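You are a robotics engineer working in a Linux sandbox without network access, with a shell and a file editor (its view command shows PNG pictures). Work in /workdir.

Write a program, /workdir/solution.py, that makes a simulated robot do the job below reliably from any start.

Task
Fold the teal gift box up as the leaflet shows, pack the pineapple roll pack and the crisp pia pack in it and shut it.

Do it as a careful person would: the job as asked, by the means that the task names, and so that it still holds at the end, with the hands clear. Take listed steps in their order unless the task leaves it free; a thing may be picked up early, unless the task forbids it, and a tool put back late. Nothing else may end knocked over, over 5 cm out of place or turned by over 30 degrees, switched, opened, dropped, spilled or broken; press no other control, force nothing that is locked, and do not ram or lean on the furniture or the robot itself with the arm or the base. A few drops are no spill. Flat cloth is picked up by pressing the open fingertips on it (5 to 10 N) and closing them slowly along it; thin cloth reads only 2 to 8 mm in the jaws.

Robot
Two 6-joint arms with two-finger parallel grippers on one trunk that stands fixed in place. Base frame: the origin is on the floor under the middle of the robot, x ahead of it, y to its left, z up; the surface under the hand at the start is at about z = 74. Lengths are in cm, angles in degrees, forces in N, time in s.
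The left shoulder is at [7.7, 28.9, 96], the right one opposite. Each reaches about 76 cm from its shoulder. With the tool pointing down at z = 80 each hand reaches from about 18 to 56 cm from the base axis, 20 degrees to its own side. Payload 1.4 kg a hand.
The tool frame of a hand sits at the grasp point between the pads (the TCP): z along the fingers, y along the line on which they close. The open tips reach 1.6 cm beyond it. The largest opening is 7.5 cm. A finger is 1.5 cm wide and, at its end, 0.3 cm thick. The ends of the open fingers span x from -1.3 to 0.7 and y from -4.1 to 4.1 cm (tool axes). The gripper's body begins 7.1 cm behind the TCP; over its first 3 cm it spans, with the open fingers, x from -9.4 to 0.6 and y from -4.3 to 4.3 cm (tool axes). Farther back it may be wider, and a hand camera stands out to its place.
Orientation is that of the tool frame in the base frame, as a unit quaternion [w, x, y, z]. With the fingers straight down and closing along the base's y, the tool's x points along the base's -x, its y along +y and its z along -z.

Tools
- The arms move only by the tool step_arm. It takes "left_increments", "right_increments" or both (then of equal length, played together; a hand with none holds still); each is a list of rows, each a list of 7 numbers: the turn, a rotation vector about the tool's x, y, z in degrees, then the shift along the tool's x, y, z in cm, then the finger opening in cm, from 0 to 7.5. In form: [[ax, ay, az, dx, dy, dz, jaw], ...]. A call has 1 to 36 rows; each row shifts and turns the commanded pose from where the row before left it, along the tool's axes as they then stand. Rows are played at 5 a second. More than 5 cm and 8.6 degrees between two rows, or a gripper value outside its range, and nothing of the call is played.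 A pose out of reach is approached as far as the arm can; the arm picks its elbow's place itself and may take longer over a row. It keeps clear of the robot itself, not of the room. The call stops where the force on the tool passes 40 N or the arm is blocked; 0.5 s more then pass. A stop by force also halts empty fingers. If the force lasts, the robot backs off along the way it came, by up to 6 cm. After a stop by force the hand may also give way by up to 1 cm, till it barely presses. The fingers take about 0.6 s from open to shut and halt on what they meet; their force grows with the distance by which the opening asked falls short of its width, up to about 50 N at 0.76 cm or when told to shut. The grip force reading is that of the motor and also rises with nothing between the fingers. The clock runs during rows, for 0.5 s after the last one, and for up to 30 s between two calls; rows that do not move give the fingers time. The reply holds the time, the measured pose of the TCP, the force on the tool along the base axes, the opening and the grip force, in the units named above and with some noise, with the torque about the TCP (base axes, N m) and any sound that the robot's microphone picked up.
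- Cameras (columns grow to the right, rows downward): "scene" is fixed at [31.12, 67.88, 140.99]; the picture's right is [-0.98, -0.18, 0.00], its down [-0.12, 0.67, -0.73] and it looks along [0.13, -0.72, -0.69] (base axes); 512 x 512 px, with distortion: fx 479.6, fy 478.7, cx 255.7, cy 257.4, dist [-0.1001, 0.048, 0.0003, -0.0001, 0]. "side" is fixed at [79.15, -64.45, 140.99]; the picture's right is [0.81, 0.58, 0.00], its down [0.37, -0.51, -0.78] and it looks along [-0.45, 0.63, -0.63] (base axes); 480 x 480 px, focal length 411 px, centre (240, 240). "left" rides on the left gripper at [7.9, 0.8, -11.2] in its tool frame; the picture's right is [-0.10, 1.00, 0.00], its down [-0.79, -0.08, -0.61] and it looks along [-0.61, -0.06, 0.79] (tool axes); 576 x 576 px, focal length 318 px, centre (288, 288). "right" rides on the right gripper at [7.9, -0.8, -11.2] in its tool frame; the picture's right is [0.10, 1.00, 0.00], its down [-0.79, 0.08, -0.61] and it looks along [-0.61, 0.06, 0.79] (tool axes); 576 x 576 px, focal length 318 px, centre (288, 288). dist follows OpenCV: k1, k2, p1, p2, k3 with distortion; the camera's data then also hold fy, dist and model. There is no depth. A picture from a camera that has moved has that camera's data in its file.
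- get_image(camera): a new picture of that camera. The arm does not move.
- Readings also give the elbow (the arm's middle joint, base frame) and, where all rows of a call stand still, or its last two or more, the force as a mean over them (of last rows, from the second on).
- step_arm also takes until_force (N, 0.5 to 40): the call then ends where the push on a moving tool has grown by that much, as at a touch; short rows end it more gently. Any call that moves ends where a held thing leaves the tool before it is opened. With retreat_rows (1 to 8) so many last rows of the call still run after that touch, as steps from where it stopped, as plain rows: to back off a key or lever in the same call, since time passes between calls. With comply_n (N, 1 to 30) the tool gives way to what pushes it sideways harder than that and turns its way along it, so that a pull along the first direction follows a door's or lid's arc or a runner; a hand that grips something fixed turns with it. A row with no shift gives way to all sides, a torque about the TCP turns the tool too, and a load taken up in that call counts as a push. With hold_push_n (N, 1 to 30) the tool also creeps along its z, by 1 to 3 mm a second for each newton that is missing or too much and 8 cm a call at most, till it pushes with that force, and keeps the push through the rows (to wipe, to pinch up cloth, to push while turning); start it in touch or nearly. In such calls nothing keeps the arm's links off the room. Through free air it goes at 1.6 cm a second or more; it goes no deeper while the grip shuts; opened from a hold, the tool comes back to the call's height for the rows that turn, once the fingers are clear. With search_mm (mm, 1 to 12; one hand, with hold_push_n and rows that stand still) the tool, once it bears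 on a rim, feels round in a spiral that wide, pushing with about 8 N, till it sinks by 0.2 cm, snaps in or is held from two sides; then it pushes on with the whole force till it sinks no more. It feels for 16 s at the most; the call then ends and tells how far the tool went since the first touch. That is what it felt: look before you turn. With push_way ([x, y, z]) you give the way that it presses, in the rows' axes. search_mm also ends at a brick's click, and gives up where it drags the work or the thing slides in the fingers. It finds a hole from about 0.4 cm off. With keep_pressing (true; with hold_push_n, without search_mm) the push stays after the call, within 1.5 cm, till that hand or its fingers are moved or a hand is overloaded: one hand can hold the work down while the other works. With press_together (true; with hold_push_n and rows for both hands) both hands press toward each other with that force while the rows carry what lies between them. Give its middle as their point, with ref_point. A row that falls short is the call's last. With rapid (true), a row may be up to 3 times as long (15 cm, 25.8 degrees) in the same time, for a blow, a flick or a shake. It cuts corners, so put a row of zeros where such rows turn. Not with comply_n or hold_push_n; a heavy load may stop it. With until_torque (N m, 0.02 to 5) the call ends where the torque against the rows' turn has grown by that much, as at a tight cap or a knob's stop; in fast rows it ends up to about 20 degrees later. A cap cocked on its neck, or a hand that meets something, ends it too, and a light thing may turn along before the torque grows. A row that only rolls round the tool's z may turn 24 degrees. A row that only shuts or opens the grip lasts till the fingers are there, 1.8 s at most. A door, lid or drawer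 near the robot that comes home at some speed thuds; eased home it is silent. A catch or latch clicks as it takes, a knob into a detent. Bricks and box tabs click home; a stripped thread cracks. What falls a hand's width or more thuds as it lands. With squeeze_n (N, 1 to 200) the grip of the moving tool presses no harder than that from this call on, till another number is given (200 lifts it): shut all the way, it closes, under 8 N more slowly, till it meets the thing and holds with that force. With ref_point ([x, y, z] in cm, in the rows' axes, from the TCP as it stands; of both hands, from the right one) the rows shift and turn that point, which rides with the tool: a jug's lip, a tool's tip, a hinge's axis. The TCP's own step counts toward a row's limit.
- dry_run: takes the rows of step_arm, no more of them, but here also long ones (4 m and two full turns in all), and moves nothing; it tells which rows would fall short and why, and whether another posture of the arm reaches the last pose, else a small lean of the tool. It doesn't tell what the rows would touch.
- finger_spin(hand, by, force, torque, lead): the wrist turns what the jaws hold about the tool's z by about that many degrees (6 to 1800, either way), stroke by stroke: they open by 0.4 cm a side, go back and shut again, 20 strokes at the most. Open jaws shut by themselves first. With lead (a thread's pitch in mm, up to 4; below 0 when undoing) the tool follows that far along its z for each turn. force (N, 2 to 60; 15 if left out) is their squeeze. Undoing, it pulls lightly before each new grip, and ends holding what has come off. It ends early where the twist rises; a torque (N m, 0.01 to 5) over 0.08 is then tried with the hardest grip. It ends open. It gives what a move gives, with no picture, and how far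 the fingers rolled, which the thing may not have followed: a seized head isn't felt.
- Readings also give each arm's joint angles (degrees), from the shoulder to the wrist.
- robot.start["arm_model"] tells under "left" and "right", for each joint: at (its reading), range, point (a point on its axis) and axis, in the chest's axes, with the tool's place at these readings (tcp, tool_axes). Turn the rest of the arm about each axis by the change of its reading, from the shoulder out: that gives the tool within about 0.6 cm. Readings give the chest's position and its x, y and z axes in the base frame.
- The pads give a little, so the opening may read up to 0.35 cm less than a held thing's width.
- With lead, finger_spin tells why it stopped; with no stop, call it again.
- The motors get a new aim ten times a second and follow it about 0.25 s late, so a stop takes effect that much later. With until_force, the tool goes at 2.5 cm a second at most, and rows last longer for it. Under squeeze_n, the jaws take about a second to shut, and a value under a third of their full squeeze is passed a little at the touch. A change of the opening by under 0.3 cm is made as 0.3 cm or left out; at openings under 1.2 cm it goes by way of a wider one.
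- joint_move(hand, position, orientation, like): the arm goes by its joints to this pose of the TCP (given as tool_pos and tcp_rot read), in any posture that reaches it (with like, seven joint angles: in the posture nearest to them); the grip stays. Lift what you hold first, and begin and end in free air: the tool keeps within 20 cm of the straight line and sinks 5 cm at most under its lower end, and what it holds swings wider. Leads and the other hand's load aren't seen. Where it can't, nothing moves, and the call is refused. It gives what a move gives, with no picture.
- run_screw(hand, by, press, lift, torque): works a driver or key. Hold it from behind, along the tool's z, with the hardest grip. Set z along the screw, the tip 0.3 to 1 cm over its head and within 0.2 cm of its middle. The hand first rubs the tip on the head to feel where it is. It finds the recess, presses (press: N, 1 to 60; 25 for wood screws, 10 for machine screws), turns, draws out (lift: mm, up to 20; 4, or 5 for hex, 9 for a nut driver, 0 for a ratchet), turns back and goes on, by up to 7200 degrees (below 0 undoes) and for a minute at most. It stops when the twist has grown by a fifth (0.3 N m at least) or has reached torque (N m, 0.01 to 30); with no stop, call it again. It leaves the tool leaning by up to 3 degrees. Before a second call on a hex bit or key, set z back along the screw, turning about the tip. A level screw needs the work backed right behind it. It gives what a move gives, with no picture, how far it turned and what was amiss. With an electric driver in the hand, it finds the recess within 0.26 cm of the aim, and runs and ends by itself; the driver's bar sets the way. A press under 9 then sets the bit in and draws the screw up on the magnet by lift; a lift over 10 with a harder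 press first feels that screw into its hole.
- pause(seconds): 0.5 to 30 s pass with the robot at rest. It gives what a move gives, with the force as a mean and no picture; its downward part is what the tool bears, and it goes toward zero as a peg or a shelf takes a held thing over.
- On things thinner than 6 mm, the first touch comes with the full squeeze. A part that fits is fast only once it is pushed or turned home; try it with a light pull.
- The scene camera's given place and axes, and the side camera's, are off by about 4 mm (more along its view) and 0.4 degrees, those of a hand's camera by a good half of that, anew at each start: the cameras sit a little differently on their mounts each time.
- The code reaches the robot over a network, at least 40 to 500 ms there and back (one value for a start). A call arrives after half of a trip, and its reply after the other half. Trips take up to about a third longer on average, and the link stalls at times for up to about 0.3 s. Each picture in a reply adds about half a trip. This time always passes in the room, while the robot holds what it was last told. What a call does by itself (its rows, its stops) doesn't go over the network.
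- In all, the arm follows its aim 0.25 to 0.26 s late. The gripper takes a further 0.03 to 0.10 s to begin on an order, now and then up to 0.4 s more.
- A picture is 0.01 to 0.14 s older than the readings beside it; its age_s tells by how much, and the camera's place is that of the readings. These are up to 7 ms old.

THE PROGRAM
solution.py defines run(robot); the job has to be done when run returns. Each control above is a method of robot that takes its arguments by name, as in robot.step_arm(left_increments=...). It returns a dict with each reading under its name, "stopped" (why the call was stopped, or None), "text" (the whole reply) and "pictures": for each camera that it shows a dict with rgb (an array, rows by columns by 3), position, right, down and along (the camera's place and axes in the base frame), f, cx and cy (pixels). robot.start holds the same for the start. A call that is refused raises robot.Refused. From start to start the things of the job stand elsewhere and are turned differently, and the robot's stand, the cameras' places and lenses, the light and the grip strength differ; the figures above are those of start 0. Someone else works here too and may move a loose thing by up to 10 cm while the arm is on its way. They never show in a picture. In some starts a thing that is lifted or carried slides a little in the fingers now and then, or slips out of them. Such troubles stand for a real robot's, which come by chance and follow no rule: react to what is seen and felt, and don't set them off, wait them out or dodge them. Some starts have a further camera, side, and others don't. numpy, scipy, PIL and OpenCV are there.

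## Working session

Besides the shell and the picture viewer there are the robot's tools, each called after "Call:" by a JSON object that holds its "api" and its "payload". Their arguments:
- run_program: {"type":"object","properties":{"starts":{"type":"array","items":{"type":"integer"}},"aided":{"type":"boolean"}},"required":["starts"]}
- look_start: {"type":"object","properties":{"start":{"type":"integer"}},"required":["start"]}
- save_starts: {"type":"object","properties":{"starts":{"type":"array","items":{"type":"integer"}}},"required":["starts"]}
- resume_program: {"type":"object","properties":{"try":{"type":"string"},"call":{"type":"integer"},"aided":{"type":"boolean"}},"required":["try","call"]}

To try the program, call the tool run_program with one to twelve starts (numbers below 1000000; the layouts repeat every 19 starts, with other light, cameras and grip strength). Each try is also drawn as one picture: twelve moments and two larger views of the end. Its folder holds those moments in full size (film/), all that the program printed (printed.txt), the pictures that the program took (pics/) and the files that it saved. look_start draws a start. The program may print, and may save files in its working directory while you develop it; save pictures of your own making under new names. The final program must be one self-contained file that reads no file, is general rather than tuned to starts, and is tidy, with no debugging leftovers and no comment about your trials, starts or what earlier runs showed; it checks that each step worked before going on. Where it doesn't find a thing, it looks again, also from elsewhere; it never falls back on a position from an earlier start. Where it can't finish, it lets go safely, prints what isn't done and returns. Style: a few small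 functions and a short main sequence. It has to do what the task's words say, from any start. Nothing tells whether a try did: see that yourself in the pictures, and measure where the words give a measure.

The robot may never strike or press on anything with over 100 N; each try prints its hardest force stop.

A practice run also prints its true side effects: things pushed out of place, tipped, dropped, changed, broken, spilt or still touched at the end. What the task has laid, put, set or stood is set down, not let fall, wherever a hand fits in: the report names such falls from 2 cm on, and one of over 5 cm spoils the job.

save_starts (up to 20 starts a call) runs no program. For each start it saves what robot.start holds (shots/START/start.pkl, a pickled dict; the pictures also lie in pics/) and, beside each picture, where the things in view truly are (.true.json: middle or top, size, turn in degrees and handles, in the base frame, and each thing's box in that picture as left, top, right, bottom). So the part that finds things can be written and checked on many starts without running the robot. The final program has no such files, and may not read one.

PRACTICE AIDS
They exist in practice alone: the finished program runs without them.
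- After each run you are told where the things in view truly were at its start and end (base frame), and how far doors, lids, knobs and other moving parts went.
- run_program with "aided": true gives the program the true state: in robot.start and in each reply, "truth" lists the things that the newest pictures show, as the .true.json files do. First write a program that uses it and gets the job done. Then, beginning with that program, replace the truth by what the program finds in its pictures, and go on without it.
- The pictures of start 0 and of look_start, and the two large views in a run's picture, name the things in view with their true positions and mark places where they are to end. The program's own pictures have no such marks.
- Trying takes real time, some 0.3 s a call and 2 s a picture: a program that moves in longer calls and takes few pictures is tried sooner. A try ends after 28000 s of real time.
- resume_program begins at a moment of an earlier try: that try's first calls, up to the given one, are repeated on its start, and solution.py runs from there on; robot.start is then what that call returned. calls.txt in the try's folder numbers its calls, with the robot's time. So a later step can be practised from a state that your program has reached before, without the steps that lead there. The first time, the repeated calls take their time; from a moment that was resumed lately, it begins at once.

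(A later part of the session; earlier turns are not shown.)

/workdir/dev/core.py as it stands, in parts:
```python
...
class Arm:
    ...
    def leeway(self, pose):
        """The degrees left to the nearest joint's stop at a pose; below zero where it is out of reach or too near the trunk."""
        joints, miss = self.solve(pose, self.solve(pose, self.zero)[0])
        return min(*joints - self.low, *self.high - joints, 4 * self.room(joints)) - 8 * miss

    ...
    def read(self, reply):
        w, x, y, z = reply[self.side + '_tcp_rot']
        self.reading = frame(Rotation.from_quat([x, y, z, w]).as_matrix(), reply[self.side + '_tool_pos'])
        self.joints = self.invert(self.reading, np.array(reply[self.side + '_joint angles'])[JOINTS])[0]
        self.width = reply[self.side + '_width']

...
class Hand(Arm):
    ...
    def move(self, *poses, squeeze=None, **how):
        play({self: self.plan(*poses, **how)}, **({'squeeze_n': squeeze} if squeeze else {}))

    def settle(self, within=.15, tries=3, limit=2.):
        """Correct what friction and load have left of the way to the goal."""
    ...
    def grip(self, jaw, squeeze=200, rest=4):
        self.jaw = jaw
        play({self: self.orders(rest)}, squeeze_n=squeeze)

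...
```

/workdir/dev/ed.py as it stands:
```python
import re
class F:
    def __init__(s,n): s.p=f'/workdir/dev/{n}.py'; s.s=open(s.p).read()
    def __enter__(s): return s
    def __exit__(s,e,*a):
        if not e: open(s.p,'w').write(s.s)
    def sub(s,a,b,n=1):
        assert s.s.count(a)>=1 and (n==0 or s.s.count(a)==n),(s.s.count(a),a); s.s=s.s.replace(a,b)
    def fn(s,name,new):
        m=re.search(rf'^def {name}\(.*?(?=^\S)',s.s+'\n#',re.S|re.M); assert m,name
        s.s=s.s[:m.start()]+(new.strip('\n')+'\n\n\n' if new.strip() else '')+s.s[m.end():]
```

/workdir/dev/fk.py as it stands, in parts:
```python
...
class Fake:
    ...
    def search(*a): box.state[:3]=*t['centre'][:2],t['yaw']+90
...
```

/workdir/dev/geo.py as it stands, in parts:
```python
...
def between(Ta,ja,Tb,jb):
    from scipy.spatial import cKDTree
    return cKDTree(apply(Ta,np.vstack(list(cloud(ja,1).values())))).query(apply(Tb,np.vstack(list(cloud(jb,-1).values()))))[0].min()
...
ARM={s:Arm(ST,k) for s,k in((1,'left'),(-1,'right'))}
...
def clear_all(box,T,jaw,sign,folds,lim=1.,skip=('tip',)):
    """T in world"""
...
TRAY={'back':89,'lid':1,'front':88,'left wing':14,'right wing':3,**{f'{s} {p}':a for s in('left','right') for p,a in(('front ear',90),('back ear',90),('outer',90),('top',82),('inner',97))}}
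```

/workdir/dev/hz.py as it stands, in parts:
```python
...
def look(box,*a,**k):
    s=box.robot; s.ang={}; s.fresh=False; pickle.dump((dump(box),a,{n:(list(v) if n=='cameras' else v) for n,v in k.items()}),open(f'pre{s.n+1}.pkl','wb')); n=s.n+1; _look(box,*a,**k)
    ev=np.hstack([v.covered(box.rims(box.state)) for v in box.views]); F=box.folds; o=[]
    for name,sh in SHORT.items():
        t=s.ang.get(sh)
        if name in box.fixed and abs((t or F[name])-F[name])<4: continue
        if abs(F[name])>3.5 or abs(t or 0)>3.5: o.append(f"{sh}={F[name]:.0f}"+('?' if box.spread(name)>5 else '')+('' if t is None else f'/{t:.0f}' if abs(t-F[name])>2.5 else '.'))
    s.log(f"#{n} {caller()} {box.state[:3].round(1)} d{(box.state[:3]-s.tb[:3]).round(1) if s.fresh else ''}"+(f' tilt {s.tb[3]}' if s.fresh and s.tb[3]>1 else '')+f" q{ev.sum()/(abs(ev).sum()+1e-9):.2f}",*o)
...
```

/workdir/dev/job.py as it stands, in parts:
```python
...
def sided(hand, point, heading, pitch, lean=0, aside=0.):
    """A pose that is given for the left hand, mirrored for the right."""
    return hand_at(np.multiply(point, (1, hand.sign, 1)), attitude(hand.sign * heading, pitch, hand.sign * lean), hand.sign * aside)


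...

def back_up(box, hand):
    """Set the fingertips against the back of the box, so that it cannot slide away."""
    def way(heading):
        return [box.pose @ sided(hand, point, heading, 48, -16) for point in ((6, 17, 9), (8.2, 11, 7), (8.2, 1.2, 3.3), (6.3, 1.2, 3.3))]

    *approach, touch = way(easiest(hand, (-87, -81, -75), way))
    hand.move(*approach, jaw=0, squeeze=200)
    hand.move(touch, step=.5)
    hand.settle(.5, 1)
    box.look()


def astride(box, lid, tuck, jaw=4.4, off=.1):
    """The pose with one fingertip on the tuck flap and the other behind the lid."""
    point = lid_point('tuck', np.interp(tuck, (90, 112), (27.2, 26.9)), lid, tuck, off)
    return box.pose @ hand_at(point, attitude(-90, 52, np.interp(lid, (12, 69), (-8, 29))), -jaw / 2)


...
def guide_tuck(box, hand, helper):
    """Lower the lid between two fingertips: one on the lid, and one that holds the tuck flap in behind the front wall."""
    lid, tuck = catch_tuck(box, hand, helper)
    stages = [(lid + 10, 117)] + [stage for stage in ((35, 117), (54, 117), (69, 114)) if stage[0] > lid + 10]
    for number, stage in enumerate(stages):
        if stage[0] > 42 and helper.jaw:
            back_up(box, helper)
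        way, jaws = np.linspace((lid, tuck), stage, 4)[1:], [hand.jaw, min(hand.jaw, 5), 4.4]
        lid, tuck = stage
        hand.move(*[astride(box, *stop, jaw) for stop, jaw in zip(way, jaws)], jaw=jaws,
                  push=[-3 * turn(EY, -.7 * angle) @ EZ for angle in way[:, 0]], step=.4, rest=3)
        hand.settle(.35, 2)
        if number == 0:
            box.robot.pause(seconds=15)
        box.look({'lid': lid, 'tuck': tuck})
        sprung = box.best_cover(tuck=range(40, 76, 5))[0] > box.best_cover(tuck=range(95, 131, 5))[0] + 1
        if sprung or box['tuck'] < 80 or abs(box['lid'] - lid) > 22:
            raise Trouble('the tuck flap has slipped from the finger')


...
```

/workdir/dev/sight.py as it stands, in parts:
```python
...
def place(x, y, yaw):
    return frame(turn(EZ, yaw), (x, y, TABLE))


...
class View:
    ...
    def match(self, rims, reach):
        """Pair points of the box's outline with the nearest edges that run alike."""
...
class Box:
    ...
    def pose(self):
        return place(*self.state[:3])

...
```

View /tmp/a.png

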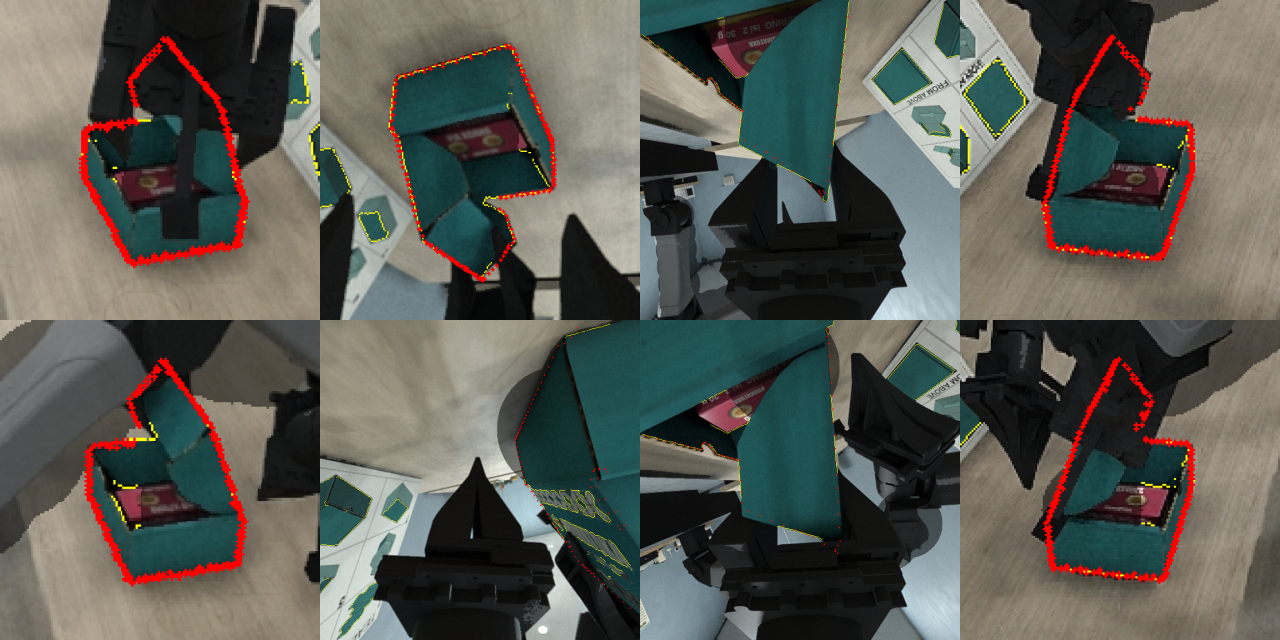

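```bash
cd /workdir; cat > dev/gt.py <<'E'
"""per stage of guide_tuck: first-move error, then what the look gave"""
import re,sys,glob
for run in sys.argv[1:]:
  for f in sorted(glob.glob(f'/workdir/runs/{run}_start*/log.txt')):
    L=open(f).read().split('== close_box')
    if len(L)<2: continue
    out=[];e=None;last=None
    for l in L[1].split('\n'):
        if 'guide_tuck:' in l and ' L at ' in l:
            v=re.search(r'err \[(.*?)\]',l)[1].split()
            if e is None: e=v
        m=re.match(r'#\d+ \S*?(\w+):\d+ \[(.*?)\]',l)
        if m:
            x,y,yaw=map(float,m[2].split()); g=lambda k:(lambda q:(q[2] or q[1]) if q else '0')(re.search(k+r'=(-?\d+)\??(?:/(-?\d+))?',l))
            if m[1]=='guide_tuck': out.append(f"[e{e[0]},{e[2]} dx{x-last[0]:+.1f} dy{y-last[1]:+.1f} r{yaw-last[2]:+.0f} {g('lid')}/{g('tk')}]")
            elif m[1] in('back_up','steady'): out.append(f"{m[1][0]}{x-last[0]:+.1f}")
            elif m[1]=='close_box': out.append('RETRY')
            e=None; last=x,y,yaw; end=f"end {x},{y},{yaw} {g('lid')}/{g('tk')} W{g('LW')},{g('RW')}"
    print(f.split('/')[3],*out,end, 'STOP' if '== STOP' in L[1] else '')
E
dev/py dev/gt.py 133 134 135 136 137 138 144 | cut -c1-330; cat dev/fk.py dev/geo.py
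```

```text
134_start36 [e0.3,-0.5 dx+1.2 dy-1.5 r+2 12/116] [e0.3,0.2 dx+0.5 dy-1.1 r+0 30/116] b-0.2 [e0.2,0.2 dx+0.4 dy-0.9 r+0 52/116] [e0.6,2.4 dx+0.3 dy-0.4 r-0 68/113] end 44.9,-3.7,2.6 91/88 W99,94 
134_start37 [e-0.,-0.7 dx+1.3 dy-0.2 r+3 13/115] [e1.3,0.2 dx-0.7 dy-0.3 r-1 25/125] b-0.5 [e0.9,0.3 dx-0.2 dy+0.0 r+0 42/128] [e1.1,0.8 dx+0.1 dy-0.1 r+0 61/126] end 42.3,-0.4,0.9 91/88 W93,96 
134_start38 [e-0.1,0.1 dx+1.3 dy-0.8 r+4 18/101] [e0.5,0.2 dx+0.0 dy-0.1 r+0 27/120] b-0.3 [e0.6,0.6 dx+0.0 dy-0.1 r+0 46/123] [e0.7,0.9 dx+0.2 dy-0.1 r-0 62/121] end 43.4,-1.3,2.3 91/90 W92,91 
134_start39 [e-0.3,-0.1 dx+0.4 dy-0.2 r+3 15/116] [e0.9,0.4 dx+0.0 dy+0.0 r-0 24/123] b-0.5 [e0.7,0.6 dx+0.0 dy+0.0 r+0 43/124] RETRY RETRY RETRY end 41.2,-0.5,1.3 22/74 W92,94 STOP
134_start40 [e-0.1,-0. dx+0.4 dy-0.2 r+3 14/114] [e1.3,0.5 dx-0.1 dy-0.1 r+0 26/121] b-0.3 [e0.9,0.6 dx+0.0 dy+0.2 r-0 44/123] [e0.7,0.7 dx-0.1 dy-0.1 r+0 62/124] end 41.9,-0.3,3.4 91/89 W92,91 
134_start42 [e-0.2,0.1 dx+0.6 dy+0.0 r+4 14/109] [e0.4,0.3 dx+0.0 dy-0.1 r+0 28/115] b-0.3 [e0.5,0.6 dx-0.1 dy+0.0 r-2 44/121] [e0.6,1. dx+0.0 dy+0.0 r+0 66/119] end 42.1,-0.1,3.3 91/90 W93,94 
134_start43 [e-0.2,-0. dx+1.1 dy-0.1 r+4 16/114] [e0.9,0.4 dx-0.6 dy-0.2 r+0 23/126] b-0.5 [e0.9,0.9 dx+0.1 dy+0.0 r+0 40/128] [e0.9,1.1 dx+0.0 dy+0.0 r+0 60/125] end 42.7,-0.5,5.0 91/90 W98,95 
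134_start44 [e-0.3,-0.2 dx+0.9 dy-0.5 r+4 14/111] [e0.9,0.4 dx-0.3 dy-0.2 r+0 26/123] b-0.3 [e0.9,0.4 dx-0.2 dy-0.1 r+0 46/124] [e1.,0.7 dx+0.4 dy-0.1 r-1 65/121] end 42.7,-1.1,-0.7 91/90 W97,95 
134_start45 [e-0.2,-0. dx+0.3 dy-0.3 r+4 12/111] [e0.8,0.4 dx+0.0 dy+0.0 r+0 25/119] b-0.5 [e0.6,0.6 dx+0.0 dy+0.0 r+0 46/121] [e0.8,1. dx+0.3 dy+0.2 r+0 66/117] end 43.0,0.4,7.9 91/88 W96,95 
135_start46 [e-0.5,0.1 dx+0.7 dy-0.4 r+5 15/109] [e0.2,0.6 dx+0.4 dy-0.4 r+0 28/114] b-0.3 [e0.3,0.9 dx+0.3 dy-0.1 r-0 48/116] [e0.,0.7 dx+0.2 dy+0.0 r-1 68/117] end 43.4,-0.7,1.6 89/90 W94,101 
135_start47 [e-0.1,0. dx+0.9 dy-0.3 r+4 14/111] [e1.,0.4 dx+0.0 dy+0.0 r+0 27/123] b-0.3 [e0.6,0.3 dx-0.2 dy+0.0 r-3 45/125] [e0.7,0.8 dx+0.0 dy+0.0 r+1 63/124] end 42.3,-0.4,4.8 91/89 W95,95 
135_start48 [e-0.1,0. dx+1.2 dy-1.3 r+5 16/111] [e1.2,0.3 dx-0.5 dy-0.5 r-0 23/126] b-0.6 [e1.2,0.8 dx+0.0 dy+0.1 r-1 45/127] [e1.,0.9 dx+0.3 dy-0.1 r+0 61/124] end 42.6,-1.9,3.4 91/90 W93,94 
135_start49 [e-0.3,-0.4 dx+1.4 dy-0.5 r+3 13/113] [e1.1,0.4 dx+0.0 dy+0.0 r+0 24/123] RETRY [e0.2,-0.1 dx+0.0 dy+0.0 r+0 23/121] [e0.4,0. dx+0.0 dy+0.0 r+0 24/124] b-0.3 [e0.9,0.8 dx-0.1 dy+0.0 r+0 44/124] [e0.6,0.8 dx+0.1 dy-0.1 r+0 62/124] end 42.7,-0.7,5.7 91/89 W98,93 
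135_start50 [e-0.5,-0.3 dx+0.7 dy-0.5 r+4 11/115] [e0.2,0.3 dx+0.2 dy-0.4 r+0 30/115] b-0.1 [e0.2,0.5 dx+0.2 dy-0.3 r+0 48/116] [e0.1,0.1 dx+0.0 dy+0.0 r-1 67/116] end 42.2,-1.2,2.3 91/90 W95,99 
135_start51 [e-0.1,-0.5 dx+1.0 dy-0.3 r+2 11/118] [e0.9,0.2 dx+0.0 dy-0.1 r-0 22/123] b-0.7 [e0.9,0.4 dx-0.1 dy+0.1 r-0 43/128] [e1.2,0.9 dx+0.1 dy+0.1 r+1 63/124] end 42.8,-0.7,1.7 91/88 W96,96 
135_start52 [e-0.4,-0.1 dx+0.5 dy-0.3 r+5 14/114] [e0.6,0.2 dx-0.3 dy-0.2 r-0 26/123] b-0.3 [e0.7,0.5 dx+0.0 dy+0.0 r+0 45/123] [e0.6,0.7 dx+0.0 dy+0.0 r-0 67/122] end 42.1,0.1,7.1 91/88 W91,96 
135_start53 [e-0.2,0. dx+0.4 dy-0.5 r+3 15/113] [e1.,0.4 dx-0.1 dy-0.2 r-0 24/122] b-0.5 [e0.7,0.7 dx+0.1 dy+0.0 r+0 45/122] [e0.6,0.5 dx-0.1 dy-0.1 r-1 60/125] end 41.9,-0.9,2.0 91/90 W93,96 
135_start54 [e-0.3,-0. dx+1.0 dy-0.8 r+4 13/110] [e1.1,0.3 dx-0.9 dy-0.5 r-0 22/127] b-0.6 [e1.3,0.8 dx+0.0 dy-0.1 r+0 46/124] [e0.9,0.7 dx+0.3 dy-0.2 r+1 63/123] end 42.0,-1.7,4.1 91/90 W95,92 
135_start55 [e-0.1,-0.4 dx+1.2 dy-0.4 r+3 11/113] [e1.2,0.3 dx-0.7 dy-0.4 r-1 24/126] b-0.7 [e1.1,0.7 dx-0.1 dy+0.0 r-0 44/126] [e1.,0.8 dx+0.0 dy+0.0 r-0 67/121] end 42.8,-1.1,4.2 91/90 W94,95 
135_start60 [e-0.3,-0. dx+0.6 dy-0.6 r+4 15/113] [e1.2,0.3 dx-0.2 dy-0.2 r-0 23/126] b-0.7 [e1.1,0.7 dx-0.1 dy+0.0 r+0 45/124] [e0.9,0.7 dx+0.2 dy+0.0 r+0 64/122] end 41.7,-0.8,3.2 91/90 W96,96 
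144_start113 [e0.,-0.7 dx+1.1 dy-0.1 r+3 10/117] [e1.6,0.2 dx-1.6 dy-0.2 r-1 16/132] b-1.3 [e1.9,0.7 dx-3.4 dy-0.4 r+1 19/130] RETRY [e0.8,-0.8 dx-3.0 dy+0.2 r-1 5/130] RETRY [e0.,-0.6 dx+1.2 dy-1.5 r+3 15/114] [e0.9,-0.2 dx-1.1 dy-0.8 r-1 22/130] b-0.5 [e1.9,1.1 dx-1.3 dy-0.5 r+1 31/133] [e3.6,1.3 dx-0.6 dy-0.3 r-0 30/131] RETR
144_start114 [e-0.2,-1.1 dx+0.1 dy-0.4 r+4 6/120] [e1.1,-0. dx-1.2 dy-0.5 r-1 23/128] b-0.7 [e1.3,0.8 dx+0.0 dy+0.0 r+0 48/125] [e0.7,0.6 dx+0.2 dy-0.1 r+0 64/122] end 41.2,-1.0,3.0 91/88 W95,94 
144_start119 [e-0.5,-0.5 dx+2.9 dy-2.0 r+2 30/84] [e-0.3,-0.8 dx+3.1 dy-1.3 r-2 49/74] RETRY [e-0.,-2.2 dx+4.4 dy-5.4 r-3 25/50] RETRY [e1.7,-0.1 dx-1.9 dy-0.8 r+2 23/30] b-1.7 [e1.7,0.4 dx-2.2 dy-0.6 r+1 28/35] [e1.9,1.5 dx-1.3 dy-0.6 r+1 39/38] RETRY end 46.1,-9.5,-4.9 27/47 W89,100 STOP
"""dev/py dev/fk.py [layouts]: runs job.STEPS on a kinematic stand-in with random arm errors"""
import sys,pickle,glob,json,traceback
from geo import between
import job,sight
from job import *
np.set_printoptions(precision=1,suppress=True,linewidth=220)
def caller(): return next((f'{f.name}:{f.lineno}' for f in traceback.extract_stack()[::-1] if f.filename.endswith('job.py') and not f.name.startswith('<')),'')
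class Fake:
    Refused=RuntimeError
    def __init__(s,n,seed):
        s.start=pickle.load(open(f'/workdir/shots/{n}/start.pkl','rb')); s.T={t['name']:t for f in glob.glob(f'/workdir/shots/{n}/pics/*.true.json') for t in json.load(open(f))['things']}
        L=Hand(s,'left'); s.H=dict(left=L,right=L.other); s.cmd={k:H.sent for k,H in s.H.items()}; s.q={k:H.joints for k,H in s.H.items()}; s.w={}; s.clock=0; rng=np.random.default_rng(seed); s.held=None; s.squeeze=200
        s.packs={c:place(*s.T[m]['centre'][:2],s.T[m]['yaw']) for c,m in PACKS.items()}
        for H in s.H.values():
            e=np.r_[np.clip(rng.normal(size=6),-2,2)*[.7,.2,.4,3.2,1.6,2],0,0,0]; H.error=e; e[6:]=H.reading[:3,3]-H.true_pose()[:3,3]+rng.normal(size=3)*.3; H.rebase()
    def warn(s,k,v): s.w.setdefault(caller()+' '+k,round(float(v),1))
    def pause(s,seconds): s.clock+=seconds
    def step_arm(s,**kw):
        r={'stopped':None,'text':'heard: click, click'}; s.squeeze=kw.get('squeeze_n',s.squeeze); N=0
        for k,H in s.H.items():
            rows=kw.get(k+'_increments',[]); N=max(N,len(rows))
            for i,row in enumerate(rows):
                assert 0<=row[6]<=7.5
                s.cmd[k]=s.cmd[k]@frame(turn(row[:3],1),row[3:6]); s.q[k],m=H.invert(s.cmd[k],s.q[k]); cam=apply(s.cmd[k],(7.9,0,-11.2)); j5=H.chain(s.q[k])[2][3]
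                if s.q[k][4]<9 or s.q[k][4]>171: s.warn(k[0]+' SING',s.q[k][4])
                if m>1: s.warn(k[0]+' MISS J%d'%(np.minimum(s.q[k]-H.low,H.high-s.q[k]).argmin()+1),m)
                if cam[0]<19 and cam[2]<88 and abs(cam[1])<45: s.warn(k[0]+' CAM',cam[0])
                if j5[0]<19.5 and j5[1]*H.sign<33: s.warn(k[0]+' WRIST',j5[0])
            if rows and (gap(H.true_pose(H.aim),H.goal)[0]>.25 or gap(H.true_pose(H.aim),H.goal)[1]>5) and 'survey' not in caller(): s.warn(k[0]+' off %.1f'%gap(H.true_pose(H.aim),H.goal)[0],gap(H.true_pose(H.aim),H.goal)[1])
            if rows and H.true_pose(H.aim)[2,3]<90 and apply(H.true_pose(H.aim),(8.7,0,-12.2))[2]<75.5: s.warn(k[0]+' camlow',apply(H.true_pose(H.aim),(8.7,0,-12.2))[2]-74)
            T=H.chain(H.aim)[0]; x,y,z,w=Rotation.from_matrix(T[:3,:3]).as_quat(); width=H.jaw
            if H.jaw<5.2:
                near=[c for c,p in s.packs.items() if s.held==(k,c) or np.linalg.norm(p[:3,3]-H.true_pose(H.aim)[:3,3])<5.5]; width=max(.2,H.jaw) if s.squeeze>9 else 6
                if near and (H.jaw>3 or s.squeeze<2): s.held=k,near[0]; width=5; s.packs[near[0]]=place(*apply(H.true_pose(H.aim),TIP)[:2]+(0.1,0),0)
            elif s.held and s.held[0]==k: s.held=None
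            r.update({k+'_tool_pos':T[:3,3],k+'_tcp_rot':[w,x,y,z],k+'_joint angles':np.insert(H.aim,2,0),k+'_width':width,k+'_gripper_force':3})
        L,R=s.H.values()
        if gap(L.goal,R.goal)[0]<22:
            d=between(L.goal,L.jaw,R.goal,R.jaw)
            if d<2: s.warn('hands',d)
        s.clock+=.2*N+.8; return r
def look(box,expected=None,**k):
    box.robot.clock+=2
    for n,v in (expected or {}).items(): box.doubt(n,1,26 if n=='front' and v<26 else 100 if (n,v)==('tuck',90) else v)
Box.measure=lambda *a:None; Box.best_cover=lambda b,**k:(0,{n:b[n] for n in k}); Hand.level=lambda *a:None; Box.look=look; Box.photograph=lambda *a:None; Box.fits=lambda b:True; Box.search=lambda *a:None; Box.calibrate_hands=lambda *a,**k:None
def insist(box,task,done,action,*hands,tries=4):
    for _ in range(2):
        if done(): return
        action(box,*hands)
    if not done(): print('  not done:',task)
job.insist=insist
def one(n,seed):
    F=Fake(n,seed); box=Box(F,F.H.values()); t=F.T['teal gift box']; job.find_pack=lambda v,c,*a,**k:F.packs[c]; job.fit_pack=lambda v,c,p,*a,**k:p; job.finger_mount=lambda v,m:m
    def search(*a): box.state[:3]=*t['centre'][:2],t['yaw']+90
    box.search=search; box.view=lambda *a:type('V',(),{'camera':''})
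    for f,_ in job.STEPS:
        try: f(box,*F.H.values())
        except Trouble as e: print('  STOP',[f'{t.name}:{t.lineno}' for t in traceback.extract_tb(e.__traceback__) if t.filename.endswith('job.py')][-1],e); break
    print(n,f't={F.clock:.0f}','dq4',[round(float(H.error[3])) for H in F.H.values()],F.w,flush=True)
if __name__=='__main__':
    from multiprocessing import Pool
    Pool(2).starmap(one,[(n%19,n) for n in (map(int,sys.argv[1:]) if len(sys.argv)>1 else range(19))])
"""offline checks: hand cloud, clearances, drawings, fake robot"""
import sys,pickle; sys.path.insert(0,'/workdir/dev')
from model import *
np.set_printoptions(precision=1,suppress=True,linewidth=200)
def boxpts(lo,hi,d=.6):
    g=np.stack(np.meshgrid(*[np.linspace(a,b,max(2,int((b-a)/d)+1)) for a,b in zip(lo,hi)]),-1).reshape(-1,3); return g[((g==lo)|(g==hi)).any(1)]
def cloud(jaw,sign=1):
    C={}; F=[]
    for z in np.arange(1.6,-7.2,-.3):
        lo=np.interp(z,[-5.3,-3.3,-2,-.3,1.6],[-9.4,-6,-4,-2,-.3]); t=np.interp(z,[-7,1.6],[1.9,.3])
        for x in np.linspace(lo,.55,int((.55-lo)/.4)+2):
            for y in (0,t): F+=[(x,jaw/2+y,z),(x,-jaw/2-y,z)]
    F=np.array(F); C['tip']=F[F[:,2]>0]; C['finger']=F[F[:,2]<=0]
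    C['body']=boxpts((-10,-4.3,-10.2),(.6,4.3,-7.1))
    C['motor']=np.array([(-4.7+3.3*np.cos(a),3.3*np.sin(a),z) for a in np.arange(0,6.28,.25) for z in np.arange(-24,-10,.7)])
    c=np.array([7.9,.8*sign,-11.2]); C['cam']=np.r_[c+np.array([.8,0,-1])+boxpts((-1.3,)*3,(1.3,)*3),np.linspace((-1.5,0,-15),c+(.8,0,-1),20)]
    return C
def dist_panel(name,folds,P):
    Q=apply(np.linalg.inv(panel_pose(name,folds)),P); poly=np.array(PANELS[name][3],np.float32)
    a=poly[None]; b=np.roll(poly,-1,0)[None]; q=Q[:,None,:2]; t=np.clip(((q-a)*(b-a)).sum(2)/((b-a)**2).sum(2),0,1); d=np.linalg.norm(a+t[...,None]*(b-a)-q,axis=2).min(1)
    cr=((a[...,1]>q[...,1])!=(b[...,1]>q[...,1]))&(q[...,0]<(b-a)[...,0]*(q-a)[...,1]/((b-a)[...,1]+1e-9)+a[...,0]); d[cr.sum(1)%2==1]=0
    return np.hypot(d,Q[:,2]-.15)-.15
def clear(T,jaw,sign,folds,lim=1.):
    """T: hand in box frame"""
    out=[]
    for part,P in cloud(jaw,sign).items():
        P=apply(T,P)
        if P[:,2].min()<lim and part not in('tip','finger'): out.append(f'{part}/table {P[:,2].min():.1f}')
        for n in PANELS:
            if part in('tip','finger') and np.allclose(panel_pose(n,folds),np.eye(4)): continue
            d=dist_panel(n,folds,P).min()
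            if d<lim: out.append(f'{part}/{n} {d:.1f}')
    return ', '.join(out)
def between(Ta,ja,Tb,jb):
    from scipy.spatial import cKDTree
    return cKDTree(apply(Ta,np.vstack(list(cloud(ja,1).values())))).query(apply(Tb,np.vstack(list(cloud(jb,-1).values()))))[0].min()
ST=pickle.load(open('/workdir/shots/0/start.pkl','rb'))
ARM={s:Arm(ST,k) for s,k in((1,'left'),(-1,'right'))}
def reach(T,sign,push=(0,0,0)):
    """T in world"""
    A=ARM[sign]; q,m=A.invert(T,A.joints); q,m=A.invert(T,q); A.aim=q; A.push=np.array(push,float); O=A.order(); q2,m2=A.invert(O,q)
    cam=apply(O,(7.9,.8*sign,-11.2)); j5=A.chain(q2)[2][3]; marg=np.minimum(q2-A.low,A.high-q2)
    s=f'J{marg.argmin()+1} {marg.min():.0f}'+(f' MISS {max(m,m2):.1f}' if max(m,m2)>.2 else '')+(f' CAM {cam[0]:.1f}' if cam[0]<19.3 and cam[2]<88.5 else '')+(f' WRIST {j5[0]:.1f}' if j5[0]<19.5 and j5[1]*sign<33 else '')
    return s+(' gap %.1f'%gap(O,T)[0] if np.any(push) else '')
def draw(scenes,S=300,k=7.5):
    rows=[]
    for folds,hands in scenes:
        ims=[]
        for u,v,o in((EX,EZ,(0,10)),(-EY,EZ,(0,10)),(EX,EY,(0,0))):
            im=np.full((S,S,3),255,np.uint8); px=lambda P:np.c_[S/2+k*(P@u-o[0]),S/2-k*(P@v-o[1])].astype(np.int32)
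            for T,jaw,sign in hands:
                for x,y in px(apply(T,np.vstack(list(cloud(jaw,sign).values())))): cv2.circle(im,(int(x),int(y)),1,(255,170,120) if sign>0 else (130,130,255),-1)
            for n,(_,_,_,poly) in PANELS.items(): cv2.polylines(im,[px(apply(panel_pose(n,folds),np.c_[poly,[.15]*len(poly)]))],True,(0,110,0),1,cv2.LINE_AA)
            ims.append(im)
        rows.append(np.vstack(ims))
    cv2.imwrite('/tmp/a.png',np.hstack(rows))
def tube(a,b,r,d=.9):
    a,b=np.array(a,float),np.array(b,float); n=np.linalg.norm(b-a); z=(b-a)/n; x=np.cross(z,EX if abs(z[0])<.9 else EY); x/=np.linalg.norm(x); y=np.cross(z,x)
    A=np.arange(0,6.28,d/r); ring=np.outer(np.cos(A),x)+np.outer(np.sin(A),y)
    return np.vstack([a+t*z+r*ring for t in np.linspace(0,n,int(n/d)+2)]+[e+k*r*ring for e in (a,b) for k in (.3,.65)])
def links(A,q):
    T,ax,pv=A.chain(q); c=pv[5]+ax[5]*((pv[4]-pv[5])@ax[5]); o=pv[4]-c; o/=np.linalg.norm(o)
    return {'housing':tube(c+3*o,c+9.7*o,3.6),'wrist':tube(pv[3]-4*ax[3],pv[3]+4*ax[3],3.7),'forearm':tube(pv[3],pv[2]+5*EZ,3.7,1.5)}
def clear_all(box,T,jaw,sign,folds,lim=1.,skip=('tip',)):
    """T in world"""
    A=ARM[sign]; q=A.invert(T,A.invert(T,A.joints)[0])[0]; inv=np.linalg.inv(box); out=[]
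    C={k:apply(inv@T,P) for k,P in cloud(jaw,sign).items()}; C.update({k:apply(inv,P) for k,P in links(A,q).items()})
    for part,P in C.items():
        if part in skip: continue
        if P[:,2].min()<lim and part not in('tip','finger'): out.append(f'{part}/table {P[:,2].min():.1f}')
        for n in PANELS:
            if part in('tip','finger') and np.allclose(panel_pose(n,folds),np.eye(4)): continue
            d=dist_panel(n,folds,P).min()
            if d<lim: out.append(f'{part}/{n} {d:.1f}')
    return ', '.join(out+[reach(T,sign)])
TRAY={'back':89,'lid':1,'front':88,'left wing':14,'right wing':3,**{f'{s} {p}':a for s in('left','right') for p,a in(('front ear',90),('back ear',90),('outer',90),('top',82),('inner',97))}}
```

```bash
cd /workdir; cat > /tmp/g.py <<'E'
import sys; sys.path.insert(0,'/workdir/dev')
from geo import *
import job
from job import sided,astride,place
R=ARM[-1]
class B: pass
for bx,by,yaw in (42.5,0,2),(38,0,0),(46,-2,6),(41,2,-5):
  b=B(); b.pose=place(bx,by,yaw); print('box',bx,by,yaw)
  for y,head,pitch,lean in (1.5,-87,48,16),(-1.5,-87,48,16),(-1.5,-87,48,22),(0,-87,52,20),(0,-80,52,20),(-1.5,-85,55,20):
    T=b.pose@sided(R,(-5.6,y,4.3),head,pitch,lean); o=[]
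    for lid,tuck in (1,103),(35,117),(42,117):
        f={**TRAY,'lid':lid,'tuck':tuck,'left wing':94,'right wing':94}
        o.append(f"{lid}: hands {between(astride(b,lid,tuck),4.4,T,1.4):.1f} "+(clear_all(b.pose,T,1.4,-1,f,2.) if lid>40 else ''))
    print(' ',y,head,pitch,lean,'leeway %.0f'%R.leeway(T),*o)
E
dev/py /tmp/g.py; grep -n "def carry" -A32 dev/job.py; sed -n '/^class Box/,/^def /p' dev/sight.py | head -190
```

```text
box 42.5 0 2
  1.5 -87 48 16 leeway 34 1: hands 7.4  35: hands 2.6  42: hands 2.0 finger/front 0.4, finger/tuck 1.4, finger/right wing 1.2, body/tuck 0.6, body/right wing 0.7, J3 37
  -1.5 -87 48 16 leeway 34 1: hands 6.7  35: hands 0.8  42: hands 0.1 finger/front 0.4, finger/tuck 1.2, body/tuck 0.0, body/right wing 1.4, J3 41
  -1.5 -87 48 22 leeway 27 1: hands 7.9  35: hands 2.3  42: hands 0.7 finger/front 0.3, finger/tuck 1.8, body/tuck 0.7, J3 37
  0 -87 52 20 leeway 29 1: hands 8.1  35: hands 2.6  42: hands 1.7 finger/front 0.2, finger/tuck 1.6, finger/right wing 1.6, body/tuck 0.4, body/right wing 0.5, J3 35
  0 -80 52 20 leeway 24 1: hands 8.2  35: hands 2.6  42: hands 1.7 finger/front 0.0, body/tuck 1.2, body/right wing 1.2, J3 32
  -1.5 -85 55 20 leeway 27 1: hands 7.9  35: hands 2.2  42: hands 1.0 finger/front 0.2, finger/tuck 1.7, body/tuck 0.2, body/right wing 1.1, J3 35
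box 38 0 0
  1.5 -87 48 16 leeway 15 1: hands 7.4  35: hands 2.6  42: hands 2.0 finger/front 0.4, finger/tuck 1.4, finger/right wing 1.2, body/tuck 0.6, body/right wing 0.7, J3 28
  -1.5 -87 48 16 leeway 15 1: hands 6.7  35: hands 0.8  42: hands 0.1 finger/front 0.4, finger/tuck 1.2, body/tuck 0.0, body/right wing 1.4, J3 32
  -1.5 -87 48 22 leeway 9 1: hands 7.9  35: hands 2.3  42: hands 0.7 finger/front 0.3, finger/tuck 1.8, body/tuck 0.7, J3 29
  0 -87 52 20 leeway 10 1: hands 8.1  35: hands 2.6  42: hands 1.7 finger/front 0.2, finger/tuck 1.6, finger/right wing 1.6, body/tuck 0.4, body/right wing 0.5, J3 25
  0 -80 52 20 leeway 6 1: hands 8.2  35: hands 2.6  42: hands 1.7 finger/front 0.0, body/tuck 1.2, body/right wing 1.2, J3 24
  -1.5 -85 55 20 leeway 9 1: hands 7.9  35: hands 2.2  42: hands 1.0 finger/front 0.2, finger/tuck 1.7, body/tuck 0.2, body/right wing 1.1, J3 26
box 46 -2 6
  1.5 -87 48 16 leeway 45 1: hands 7.4  35: hands 2.6  42: hands 2.0 finger/front 0.4, finger/tuck 1.4, finger/right wing 1.2, body/tuck 0.6, body/right wing 0.7, J3 45
  -1.5 -87 48 16 leeway 47 1: hands 6.7  35: hands 0.8  42: hands 0.1 finger/front 0.4, finger/tuck 1.2, body/tuck 0.0, body/right wing 1.4, J3 48
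  -1.5 -87 48 22 leeway 42 1: hands 7.9  35: hands 2.3  42: hands 0.7 finger/front 0.3, finger/tuck 1.8, body/tuck 0.7, J3 43
  0 -87 52 20 leeway 41 1: hands 8.1  35: hands 2.6  42: hands 1.7 finger/front 0.2, finger/tuck 1.6, finger/right wing 1.6, body/tuck 0.4, body/right wing 0.5, J3 42
  0 -80 52 20 leeway 38 1: hands 8.2  35: hands 2.6  42: hands 1.7 finger/front 0.0, body/tuck 1.2, body/right wing 1.2, J3 38
  -1.5 -85 55 20 leeway 41 1: hands 7.9  35: hands 2.2  42: hands 1.0 finger/front 0.2, finger/tuck 1.7, body/tuck 0.2, body/right wing 1.1, J3 41
box 41 2 -5
  1.5 -87 48 16 leeway 23 1: hands 7.4  35: hands 2.6  42: hands 2.0 finger/front 0.4, finger/tuck 1.4, finger/right wing 1.2, body/tuck 0.6, body/right wing 0.7, J3 36
  -1.5 -87 48 16 leeway 25 1: hands 6.7  35: hands 0.8  42: hands 0.1 finger/front 0.4, finger/tuck 1.2, body/tuck 0.0, body/right wing 1.4, J3 41
  -1.5 -87 48 22 leeway 18 1: hands 7.9  35: hands 2.3  42: hands 0.7 finger/front 0.3, finger/tuck 1.8, body/tuck 0.7, J3 38
  0 -87 52 20 leeway 19 1: hands 8.1  35: hands 2.6  42: hands 1.7 finger/front 0.2, finger/tuck 1.6, finger/right wing 1.6, body/tuck 0.4, body/right wing 0.5, J3 34
  0 -80 52 20 leeway 14 1: hands 8.2  35: hands 2.6  42: hands 1.7 finger/front 0.0, body/tuck 1.2, body/right wing 1.2, J3 33
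  -1.5 -85 55 20 leeway 18 1: hands 7.9  35: hands 2.2  42: hands 1.0 finger/front 0.2, finger/tuck 1.7, body/tuck 0.2, body/right wing 1.1, J3 35
289:def carry(box, hand, x, within=(1.3, 5)):
290-    """Slide the box by its lid until it stands square at this distance before the robot."""
291-    def at(pose, wall, *where):
292-        return hand_at(apply(lid_grip(hand, pose, wall, *where), TIP), lid_grip(hand, pose, max(wall, 60), slant=58 if x > 40 else 66)[:3, :3])
293-
294-    def slide(box, hand):
295-        wall = box['back'] + .45 * box['lid']
296-        lift = .09 * max(60 - wall, 0)
297-        hand.move(at(box.pose, wall, 13.5, 1), jaw=6.5, squeeze=200)
298-        hand.move(at(box.pose, wall, 5.5, 1), at(box.pose, wall, 5.5, lift), step=1.5)
299-        hand.settle(.3, 1)
300-        clamp(hand, 'lid', 40)
301-        hand.move(at(goal, 88 if x > 40 else wall, 5.5, lift), step=1)
302-        hand.settle(.2, 2)
303-        hand.grip(6.5)
304-        hand.move(at(goal, wall + 3), at(goal, wall + 3, 13.5), step=1.5)
305-        withdraw(hand)
306-        box.look({'x': x, 'y': 0, 'yaw': 0, 'back': wall, 'left wing': 12, 'lid': 2})
307-
308-    goal = place(x, 0, 0)
309-    insist(box, 'move the box into reach', lambda: np.less(gap(box.pose, goal), within).all(), slide, hand)
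310-
311-
312-def lift_flaps(box, left, right):
313-    """Get every panel that has to be taken hold of off the table."""
314-    def lift(box, *hands):
315-        pry(box, left, 'left wing', (18.3, 12.35), EY, 0, 30, 38, .65)
316-        lift_back(box, *hands)
317-
318-    insist(box, 'lift the back wall', lambda: box['back'] > 30, lift, left, right)
319-    carry(box, left, 35.7)
320-    pry_front(box)
321-    for hand in right, left:
class Box:
    """What is known of the box's place and creases and of the cameras' errors: a mean and its covariance."""
    ARM_ERROR = [1, .5, .6, 4, 2, 2.5, 1.8, .5, .4] + 3 * [.13] + 3 * [.22]
    STAND_ERROR = 3 * [.5] + 3 * [.45] + 3 * [0] + 3 * [.04] + 3 * [.03]

    def __init__(self, robot, hands):
        self.robot, self.hands = robot, {hand.side: hand for hand in hands}
        self.cameras = list(robot.start['pictures'])
        self.mounts = {side: np.linalg.inv(hand.reading) @ View(side, robot.start['pictures'][side]).given for side, hand in self.hands.items()}
        self.given_mounts = dict(self.mounts)
        self.names = ['x', 'y', 'yaw', *FOLDS, *[(camera, i) for camera in self.cameras for i in range(15)]]
        self.prior = np.hstack([np.zeros(3 + len(FOLDS))] + [self.ARM_ERROR if camera in self.hands else self.STAND_ERROR for camera in self.cameras])
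        self.state, self.covariance = np.zeros(len(self.names)), np.diag(self.prior ** 2)
        self.views, self.fixed, self.filled = [], set(), False

    def __getitem__(self, name):
        return self.state[self.names.index(name)]

    def spread(self, name):
        i = self.names.index(name)
        return np.sqrt(self.covariance[i, i])

    def doubt(self, name, spread, expected=None):
        """Forget what was seen of a number, which is now thought to be about as expected."""
        i = self.names.index(name)
        self.covariance[i] = self.covariance[:, i] = 0
        self.covariance[i, i] = spread ** 2
        self.state[i] = self.state[i] if expected is None else expected

    def fix(self, folds):
        """These creases are locked from now on."""
        self.fixed |= set(folds)
        for name, angle in folds.items():
            self.doubt(name, 0, angle)

    @property
    def pose(self):
        return place(*self.state[:3])

    @property
    def folds(self):
        return dict(zip(FOLDS, self.state[3:]))

    def height(self, name):
        """How high the middle of a panel stands over the table."""
        return apply(panel_pose(name, self.folds), (*np.mean(PANELS[name][3], 0), CARD / 2))[2]

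    def holds(self, pose):
        """Whether a place lies over the box's base."""
        return (np.abs(np.linalg.inv(self.pose) @ pose)[:2, 3] < (6, 8)).all()

    def rims(self, state):
        return box_rims(place(*state[:3]), dict(zip(FOLDS, state[3:])))

    def camera_pose(self, view, state):
        error, slop = np.split(state[self.names.index((view.camera, 0)):][:15], [9])
        if view.camera in self.hands:
            return self.hands[view.camera].true_pose(view.joints, error) @ self.mounts[view.camera] @ twist(slop)
        return view.given @ twist(error) @ twist(slop)

    def view(self, camera, picture=None):
        view = View(camera, picture or self.robot.get_image(camera=camera)['pictures'][camera])
        if camera in self.hands:
            hand = self.hands[camera]
            view.joints = hand.invert(view.given @ np.linalg.inv(self.given_mounts[camera]), hand.joints)[0]
        strain = 4 if camera in self.hands and self.hands[camera].push.any() else 1
        for i in range(9, 15):
            self.doubt((camera, i), strain * self.prior[self.names.index((camera, i))], 0)
        view.pose = self.camera_pose(view, self.state)
        contents = [apply(self.pose, (0, 0, 2))] if self.filled else []
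        view.sort_pixels(np.vstack([hand.links() for side, hand in self.hands.items() if side != camera] + contents))
        return view

    def search(self, views, reach, sweep):
        """Try places and turns of the box all about, and take the one that covers the most card."""
        for view in views:
            view.pose = self.camera_pose(view, self.state)
        inner = box_rims(np.eye(4), self.folds)[0]
        inner = np.vstack([.7 * inner[RIM_PANEL == i] + .3 * inner[RIM_PANEL == i].mean(0) for i in range(len(PANELS))])[::5]
        for step, reach, sweep in (2.5, reach, sweep), (.8, 3, 12):
            shifts = np.mgrid[-reach:reach + .1:step, -reach:reach + .1:step, 0:1].reshape(3, -1).T
            turns, scores = np.arange(-sweep, sweep + 1, 4 * step), []
            for yaw in turns:
                points = apply(place(*self.state[:3] + (0, 0, yaw)), inner) + shifts[:, None]
                scores.append(sum(sample(view.coarse, view.project(points)[0] / SHRINK).sum(1) for view in views))
            best_turn, best_shift = np.unravel_index(np.argmax(scores), np.shape(scores))
            self.state[:3] += (*shifts[best_shift, :2], turns[best_turn])

    def scan(self, views):
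        """A rough fit by area, one doubtful number after the other."""
        spreads = np.sqrt(np.diag(self.covariance))
        doubtful = [i for i in np.argsort(-spreads) if i < 3 + len(FOLDS) and spreads[i] > (.5 if i < 2 else 2 if i == 2 else 5)]

        def merit(state):
            rims = self.rims(state)
            return sum(view.covered(rims).sum() for view in views) - (((state - self.state)[doubtful] / spreads[doubtful]) ** 2).sum() / 2

        state = self.state.copy()
        for steps in np.linspace(-3, 3, 9), np.linspace(-1.2, 1.2, 7), np.linspace(-.4, .4, 5):
            for i in doubtful:
                state = max(state + np.outer(steps * spreads[i], np.eye(len(state))[i]), key=merit)
        return state

    def offsets(self, views, matches, state):
        """How far each matched point of the outline lies outside its edge, in units of the edge's noise."""
        rims = self.rims(state)
        return np.hstack([((view.faces([part[numbers] for part in rims], self.camera_pose(view, state))[0] - edges) * normals).sum(1) / noise
                          for view, (numbers, edges, normals, noise) in zip(views, matches)])

    def fit(self, views, reaches=(16, 10, 6, 4, 3)):
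        """Weigh the pictures' edges against what was known before."""
        live = np.flatnonzero(np.diag(self.covariance) > 0)
        known, state = np.linalg.inv(self.covariance[np.ix_(live, live)]), self.scan(views)
        for reach in reaches:
            rims = self.rims(state)
            for view in views:
                view.pose = self.camera_pose(view, state)
            matches = [view.match(rims, reach) for view in views]
            offsets = self.offsets(views, matches, state)
            slope = np.array([self.offsets(views, matches, state + .01 * unit) - offsets for unit in np.eye(len(state))[live]]).T / .01
            change = np.zeros(len(live))
            for _ in range(6):
                weighted = slope.T * .25 / (1 + ((offsets + slope @ change) / (reach / 5)) ** 2)
                information = weighted @ slope + known
                change = -np.linalg.solve(information, weighted @ offsets + known @ (state - self.state)[live])
            state[live] += change
        self.state, self.covariance[np.ix_(live, live)] = state, np.linalg.inv(information)

    def cover(self, state):
        rims = self.rims(state)
        return sum(view.covered(rims).sum() for view in self.views)

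    def best_cover(self, **choices):
        """Try all these angles of some creases. Gives the most card that the box covers, and the angles at which it does."""
        trials = [dict(zip(choices, angles)) for angles in product(*choices.values())]
        covers = [self.cover([*self.state[:3], *{**self.folds, **trial}.values()]) for trial in trials]
        return max(covers), trials[np.argmax(covers)]

    def fits(self):
        """Whether the box covers card, and little else, in the last pictures."""
        evidence = np.hstack([view.covered(self.rims(self.state)) for view in self.views])
        return evidence.sum() > max(.7 * np.abs(evidence).sum(), 60)

    def photograph(self, cameras=None):
        self.views = [self.view(camera) for camera in cameras or self.cameras]

    def look(self, expected=None, loose=1., creep=2., reaches=(16, 10, 6, 4, 3), cameras=None):
        """Measure the box anew. It may have slid, its creases may have crept, and some should now be as expected."""
        self.photograph(cameras)
        expected = expected or {}
        for name in set(FOLDS) - self.fixed:
            self.doubt(name, 15 if name in expected else creep, expected.get(name))
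        for name, spread in SLIDE.items() if loose else ():
            self.doubt(name, loose * spread, expected.get(name))
        before = self.state.copy(), self.covariance.copy()
        self.fit(self.views, reaches)
        if not self.fits():
            near = self.state, self.covariance
            self.state, self.covariance = before
            self.search(self.views, 12.5, 40)
            for name, spread in SLIDE.items():
                self.doubt(name, spread)
            self.fit(self.views, reaches)
            if self.cover(self.state) < self.cover(near[0]) + 20:
                self.state, self.covariance = near

    def measure(self, name):
        """Check the angle of a flap that may stand before other card, by the bare brown of its cut edge."""
        points, ways = along_outline(np.array([(x, y, CARD / 2) for x, y in PANELS[name][3]]), .4)
        across = points[:, None] + np.cross(ways, EZ)[:, None] * np.array([.8, .3, .15, 0, -.15, -.3])[:, None]

        def brown(view, angle):
            pixels = view.project(apply(self.pose @ panel_pose(name, {**self.folds, name: angle}), across))[0]
            tint = sample(view.red, pixels) / np.maximum(sample(view.green, pixels), 1)
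            return np.clip(tint[:, 1:].max(1) - tint[:, 0] - .06, 0, .2) @ (sample(view.evidence, pixels[:, 0]) > .5)

        def merit(angle):
            rims = box_rims(self.pose, {**self.folds, name: angle})
            return sum(brown(view, angle) + .3 * view.covered(rims).sum() for view in self.views)

        best = max(range(-25, 125, 3), key=merit)
        if abs(best - self[name]) > 10:
            self.doubt(name, 3, best)

    def calibrate_hands(self, final=False):
        """Hand what is known of the arms' errors over to them."""
        for side, hand in self.hands.items():
            hand.error = np.array([self[side, i] for i in range(9)])
            hand.goal = hand.true_pose(hand.aim)
            for i in range(9 * final):
```

```bash
cd /workdir
cat > /tmp/e.py <<'E'
import sys; sys.path.insert(0,'/workdir/dev')
from ed import *
with F('job') as f:
    f.sub('''def back_up(box, hand):''','''def on_front(box, hand, out):
    """The pose astride the front wall, or drawn back from it by some way."""
    return box.pose @ sided(hand, (-5.6 - .1 * out, 1.6 + .7 * out, 4.5 + .7 * out), -87, 48, 19)


def hold_front(box, hand):
    """Take the front wall loosely between the fingertips, so that the box slides neither way."""
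    hand.move(on_front(box, hand, 16), on_front(box, hand, 4.5), jaw=3.5, squeeze=200)
    hand.settle(.3, 1)
    hand.move(on_front(box, hand, 0), step=1)
    hand.settle(.2, 2)
    hand.grip(1.4)
    box.look()


def back_up(box, hand):''')
    f.sub('''    for number, stage in enumerate(stages):
        if stage[0] > 42 and helper.jaw:
            back_up(box, helper)
''','''    if stages[0][0] <= 39:
        hold_front(box, helper)
    for number, stage in enumerate(stages):
        if stage[0] > 39 and helper.jaw:
            helper.move(on_front(box, helper, 16), jaw=3, step=1.5, rest=0)
            back_up(box, helper)
''')
E
dev/py /tmp/e.py; sed -i "s/('back_up','steady')/('back_up','hold_front')/" dev/gt.py; dev/ll 144 119 668 695; for d in runs/13[45]_start* runs/144_*; do echo -n "${d##*/}:$(grep '== close_box' $d/log.txt | awk '{print $5}') "; done; dev/harness "[close_box], parent='144', first='close_box'"
```

```text
669 bend_tuck:602 R at [2.3 -4.1 17] err [-0.5 0.7 0.1] w 0.21/60.0 F [-2 2 5] gap 2.1
670 bend_tuck:603 R at [2.4 -4.7 16.9] err [-0.4 0.2 0] w 0.21/60.1 F [0 2 3] gap 2.9
672 catch_tuck:641 L at [4.4 2 18.2] err [-0.1 0 0.4] w 5.81/0.0 F [-6 1 -2] gap 1.0
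673 catch_tuck:642 L at [4.7 1.9 18.1] err [0.1 -0.1 0.3] w 5.81/0.1 F [-5 2 0] gap 1.1
674 catch_tuck:642 L at [4.6 1.9 17.8] err [0 -0.1 0.1] w 5.81/0.0 F [-9 2 -1] gap 1.0
675 catch_tuck:644 L at [4.6 2.3 16.5] err [-0.3 0.3 0] w 5.81/1.1 F [2 1 7] gap 2.9
676 catch_tuck:645 R at [2.9 -5 16.7] err [0 -0.3 -0.7] w 1.65/0.5 F [2 0 -3] gap 1.2
677 catch_tuck:646 R at [1.8 -9.7 16.9] err [0 0 -0.2] w 1.65/0.0 F [2 1 -4] gap 0.9
678 withdraw:59 R at [-7.3 -26.2 22.8] err [-0.3 0.1 -0.2] w 7.49/0.0 F [-4 2 -3] gap 0.7
679 guide_tuck:662 L at [2.4 2.1 14.7] err [-0.5 0.1 -0.5] w 4.55/1.0 F [5 -1 3] gap 0.7
680 guide_tuck:664 L at [2.6 2.1 15.1] err [-0.2 0.1 -0.1] w 4.55/0.9 F [4 -1 3] gap 0.9
#682 guide_tuck:667 [46.2 -1.4 -2.8] d[-0.6 -0.1 0.2] q0.84 lid=30 LW=101 RW=101 tk=119/84
686 guide_tuck:662 L at [-0.6 2.6 12.1] err [-0.3 0.7 -0.8] w 4.27/2.3 F [4 0 2] gap 0.4
687 guide_tuck:664 L at [-0.3 2.1 12.9] err [0 0.1 -0.1] w 4.27/0.5 F [4 -1 1] gap 0.5
#688 guide_tuck:667 [49.3 -2.7 -5] d[-0.5 -0.1 1] q0.79 lid=49 LW=101 RW=101 tk=103?/74
692 back_off:78 L at [-3.5 3.3 12.9] err [0 0.1 -0.1] w 5.77/0.5 F [-2 -1 -1] gap 0.3
693 back_off:78 L at [-3.7 6.6 17.6] err [0.3 0.3 0.2] w 7.24/0.1 F [0 -1 -2] gap 1.2
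694 withdraw:59 L at [-17.7 26.5 23.1] err [0 0.2 0.1] w 7.24/0.0 F [3 -1 1] gap 0.6
695 back_off:78 R at [-13.6 -23.3 22.8] err [0 0.1 0] w 7.49/0.1 F [-1 -1 -1] gap 0.2
134_start36:588 134_start37:620 134_start38:562 134_start39:595 134_start40:658 134_start41: 134_start42:586 134_start43:630 134_start44:634 134_start45:591 135_start46:617 135_start47:634 135_start48:662 135_start49:680 135_start50:617 135_start51:589 135_start52:577 135_start53:596 135_start54:591 135_start55:674 135_start56: 135_start60:623 144_start113:600 144_start114:604 144_start119:651 import sys; sys.path.insert(0,'/workdir/dev')
import hz
from job import *
def run(robot): hz.drive(robot,[close_box], parent='144', first='close_box')
```

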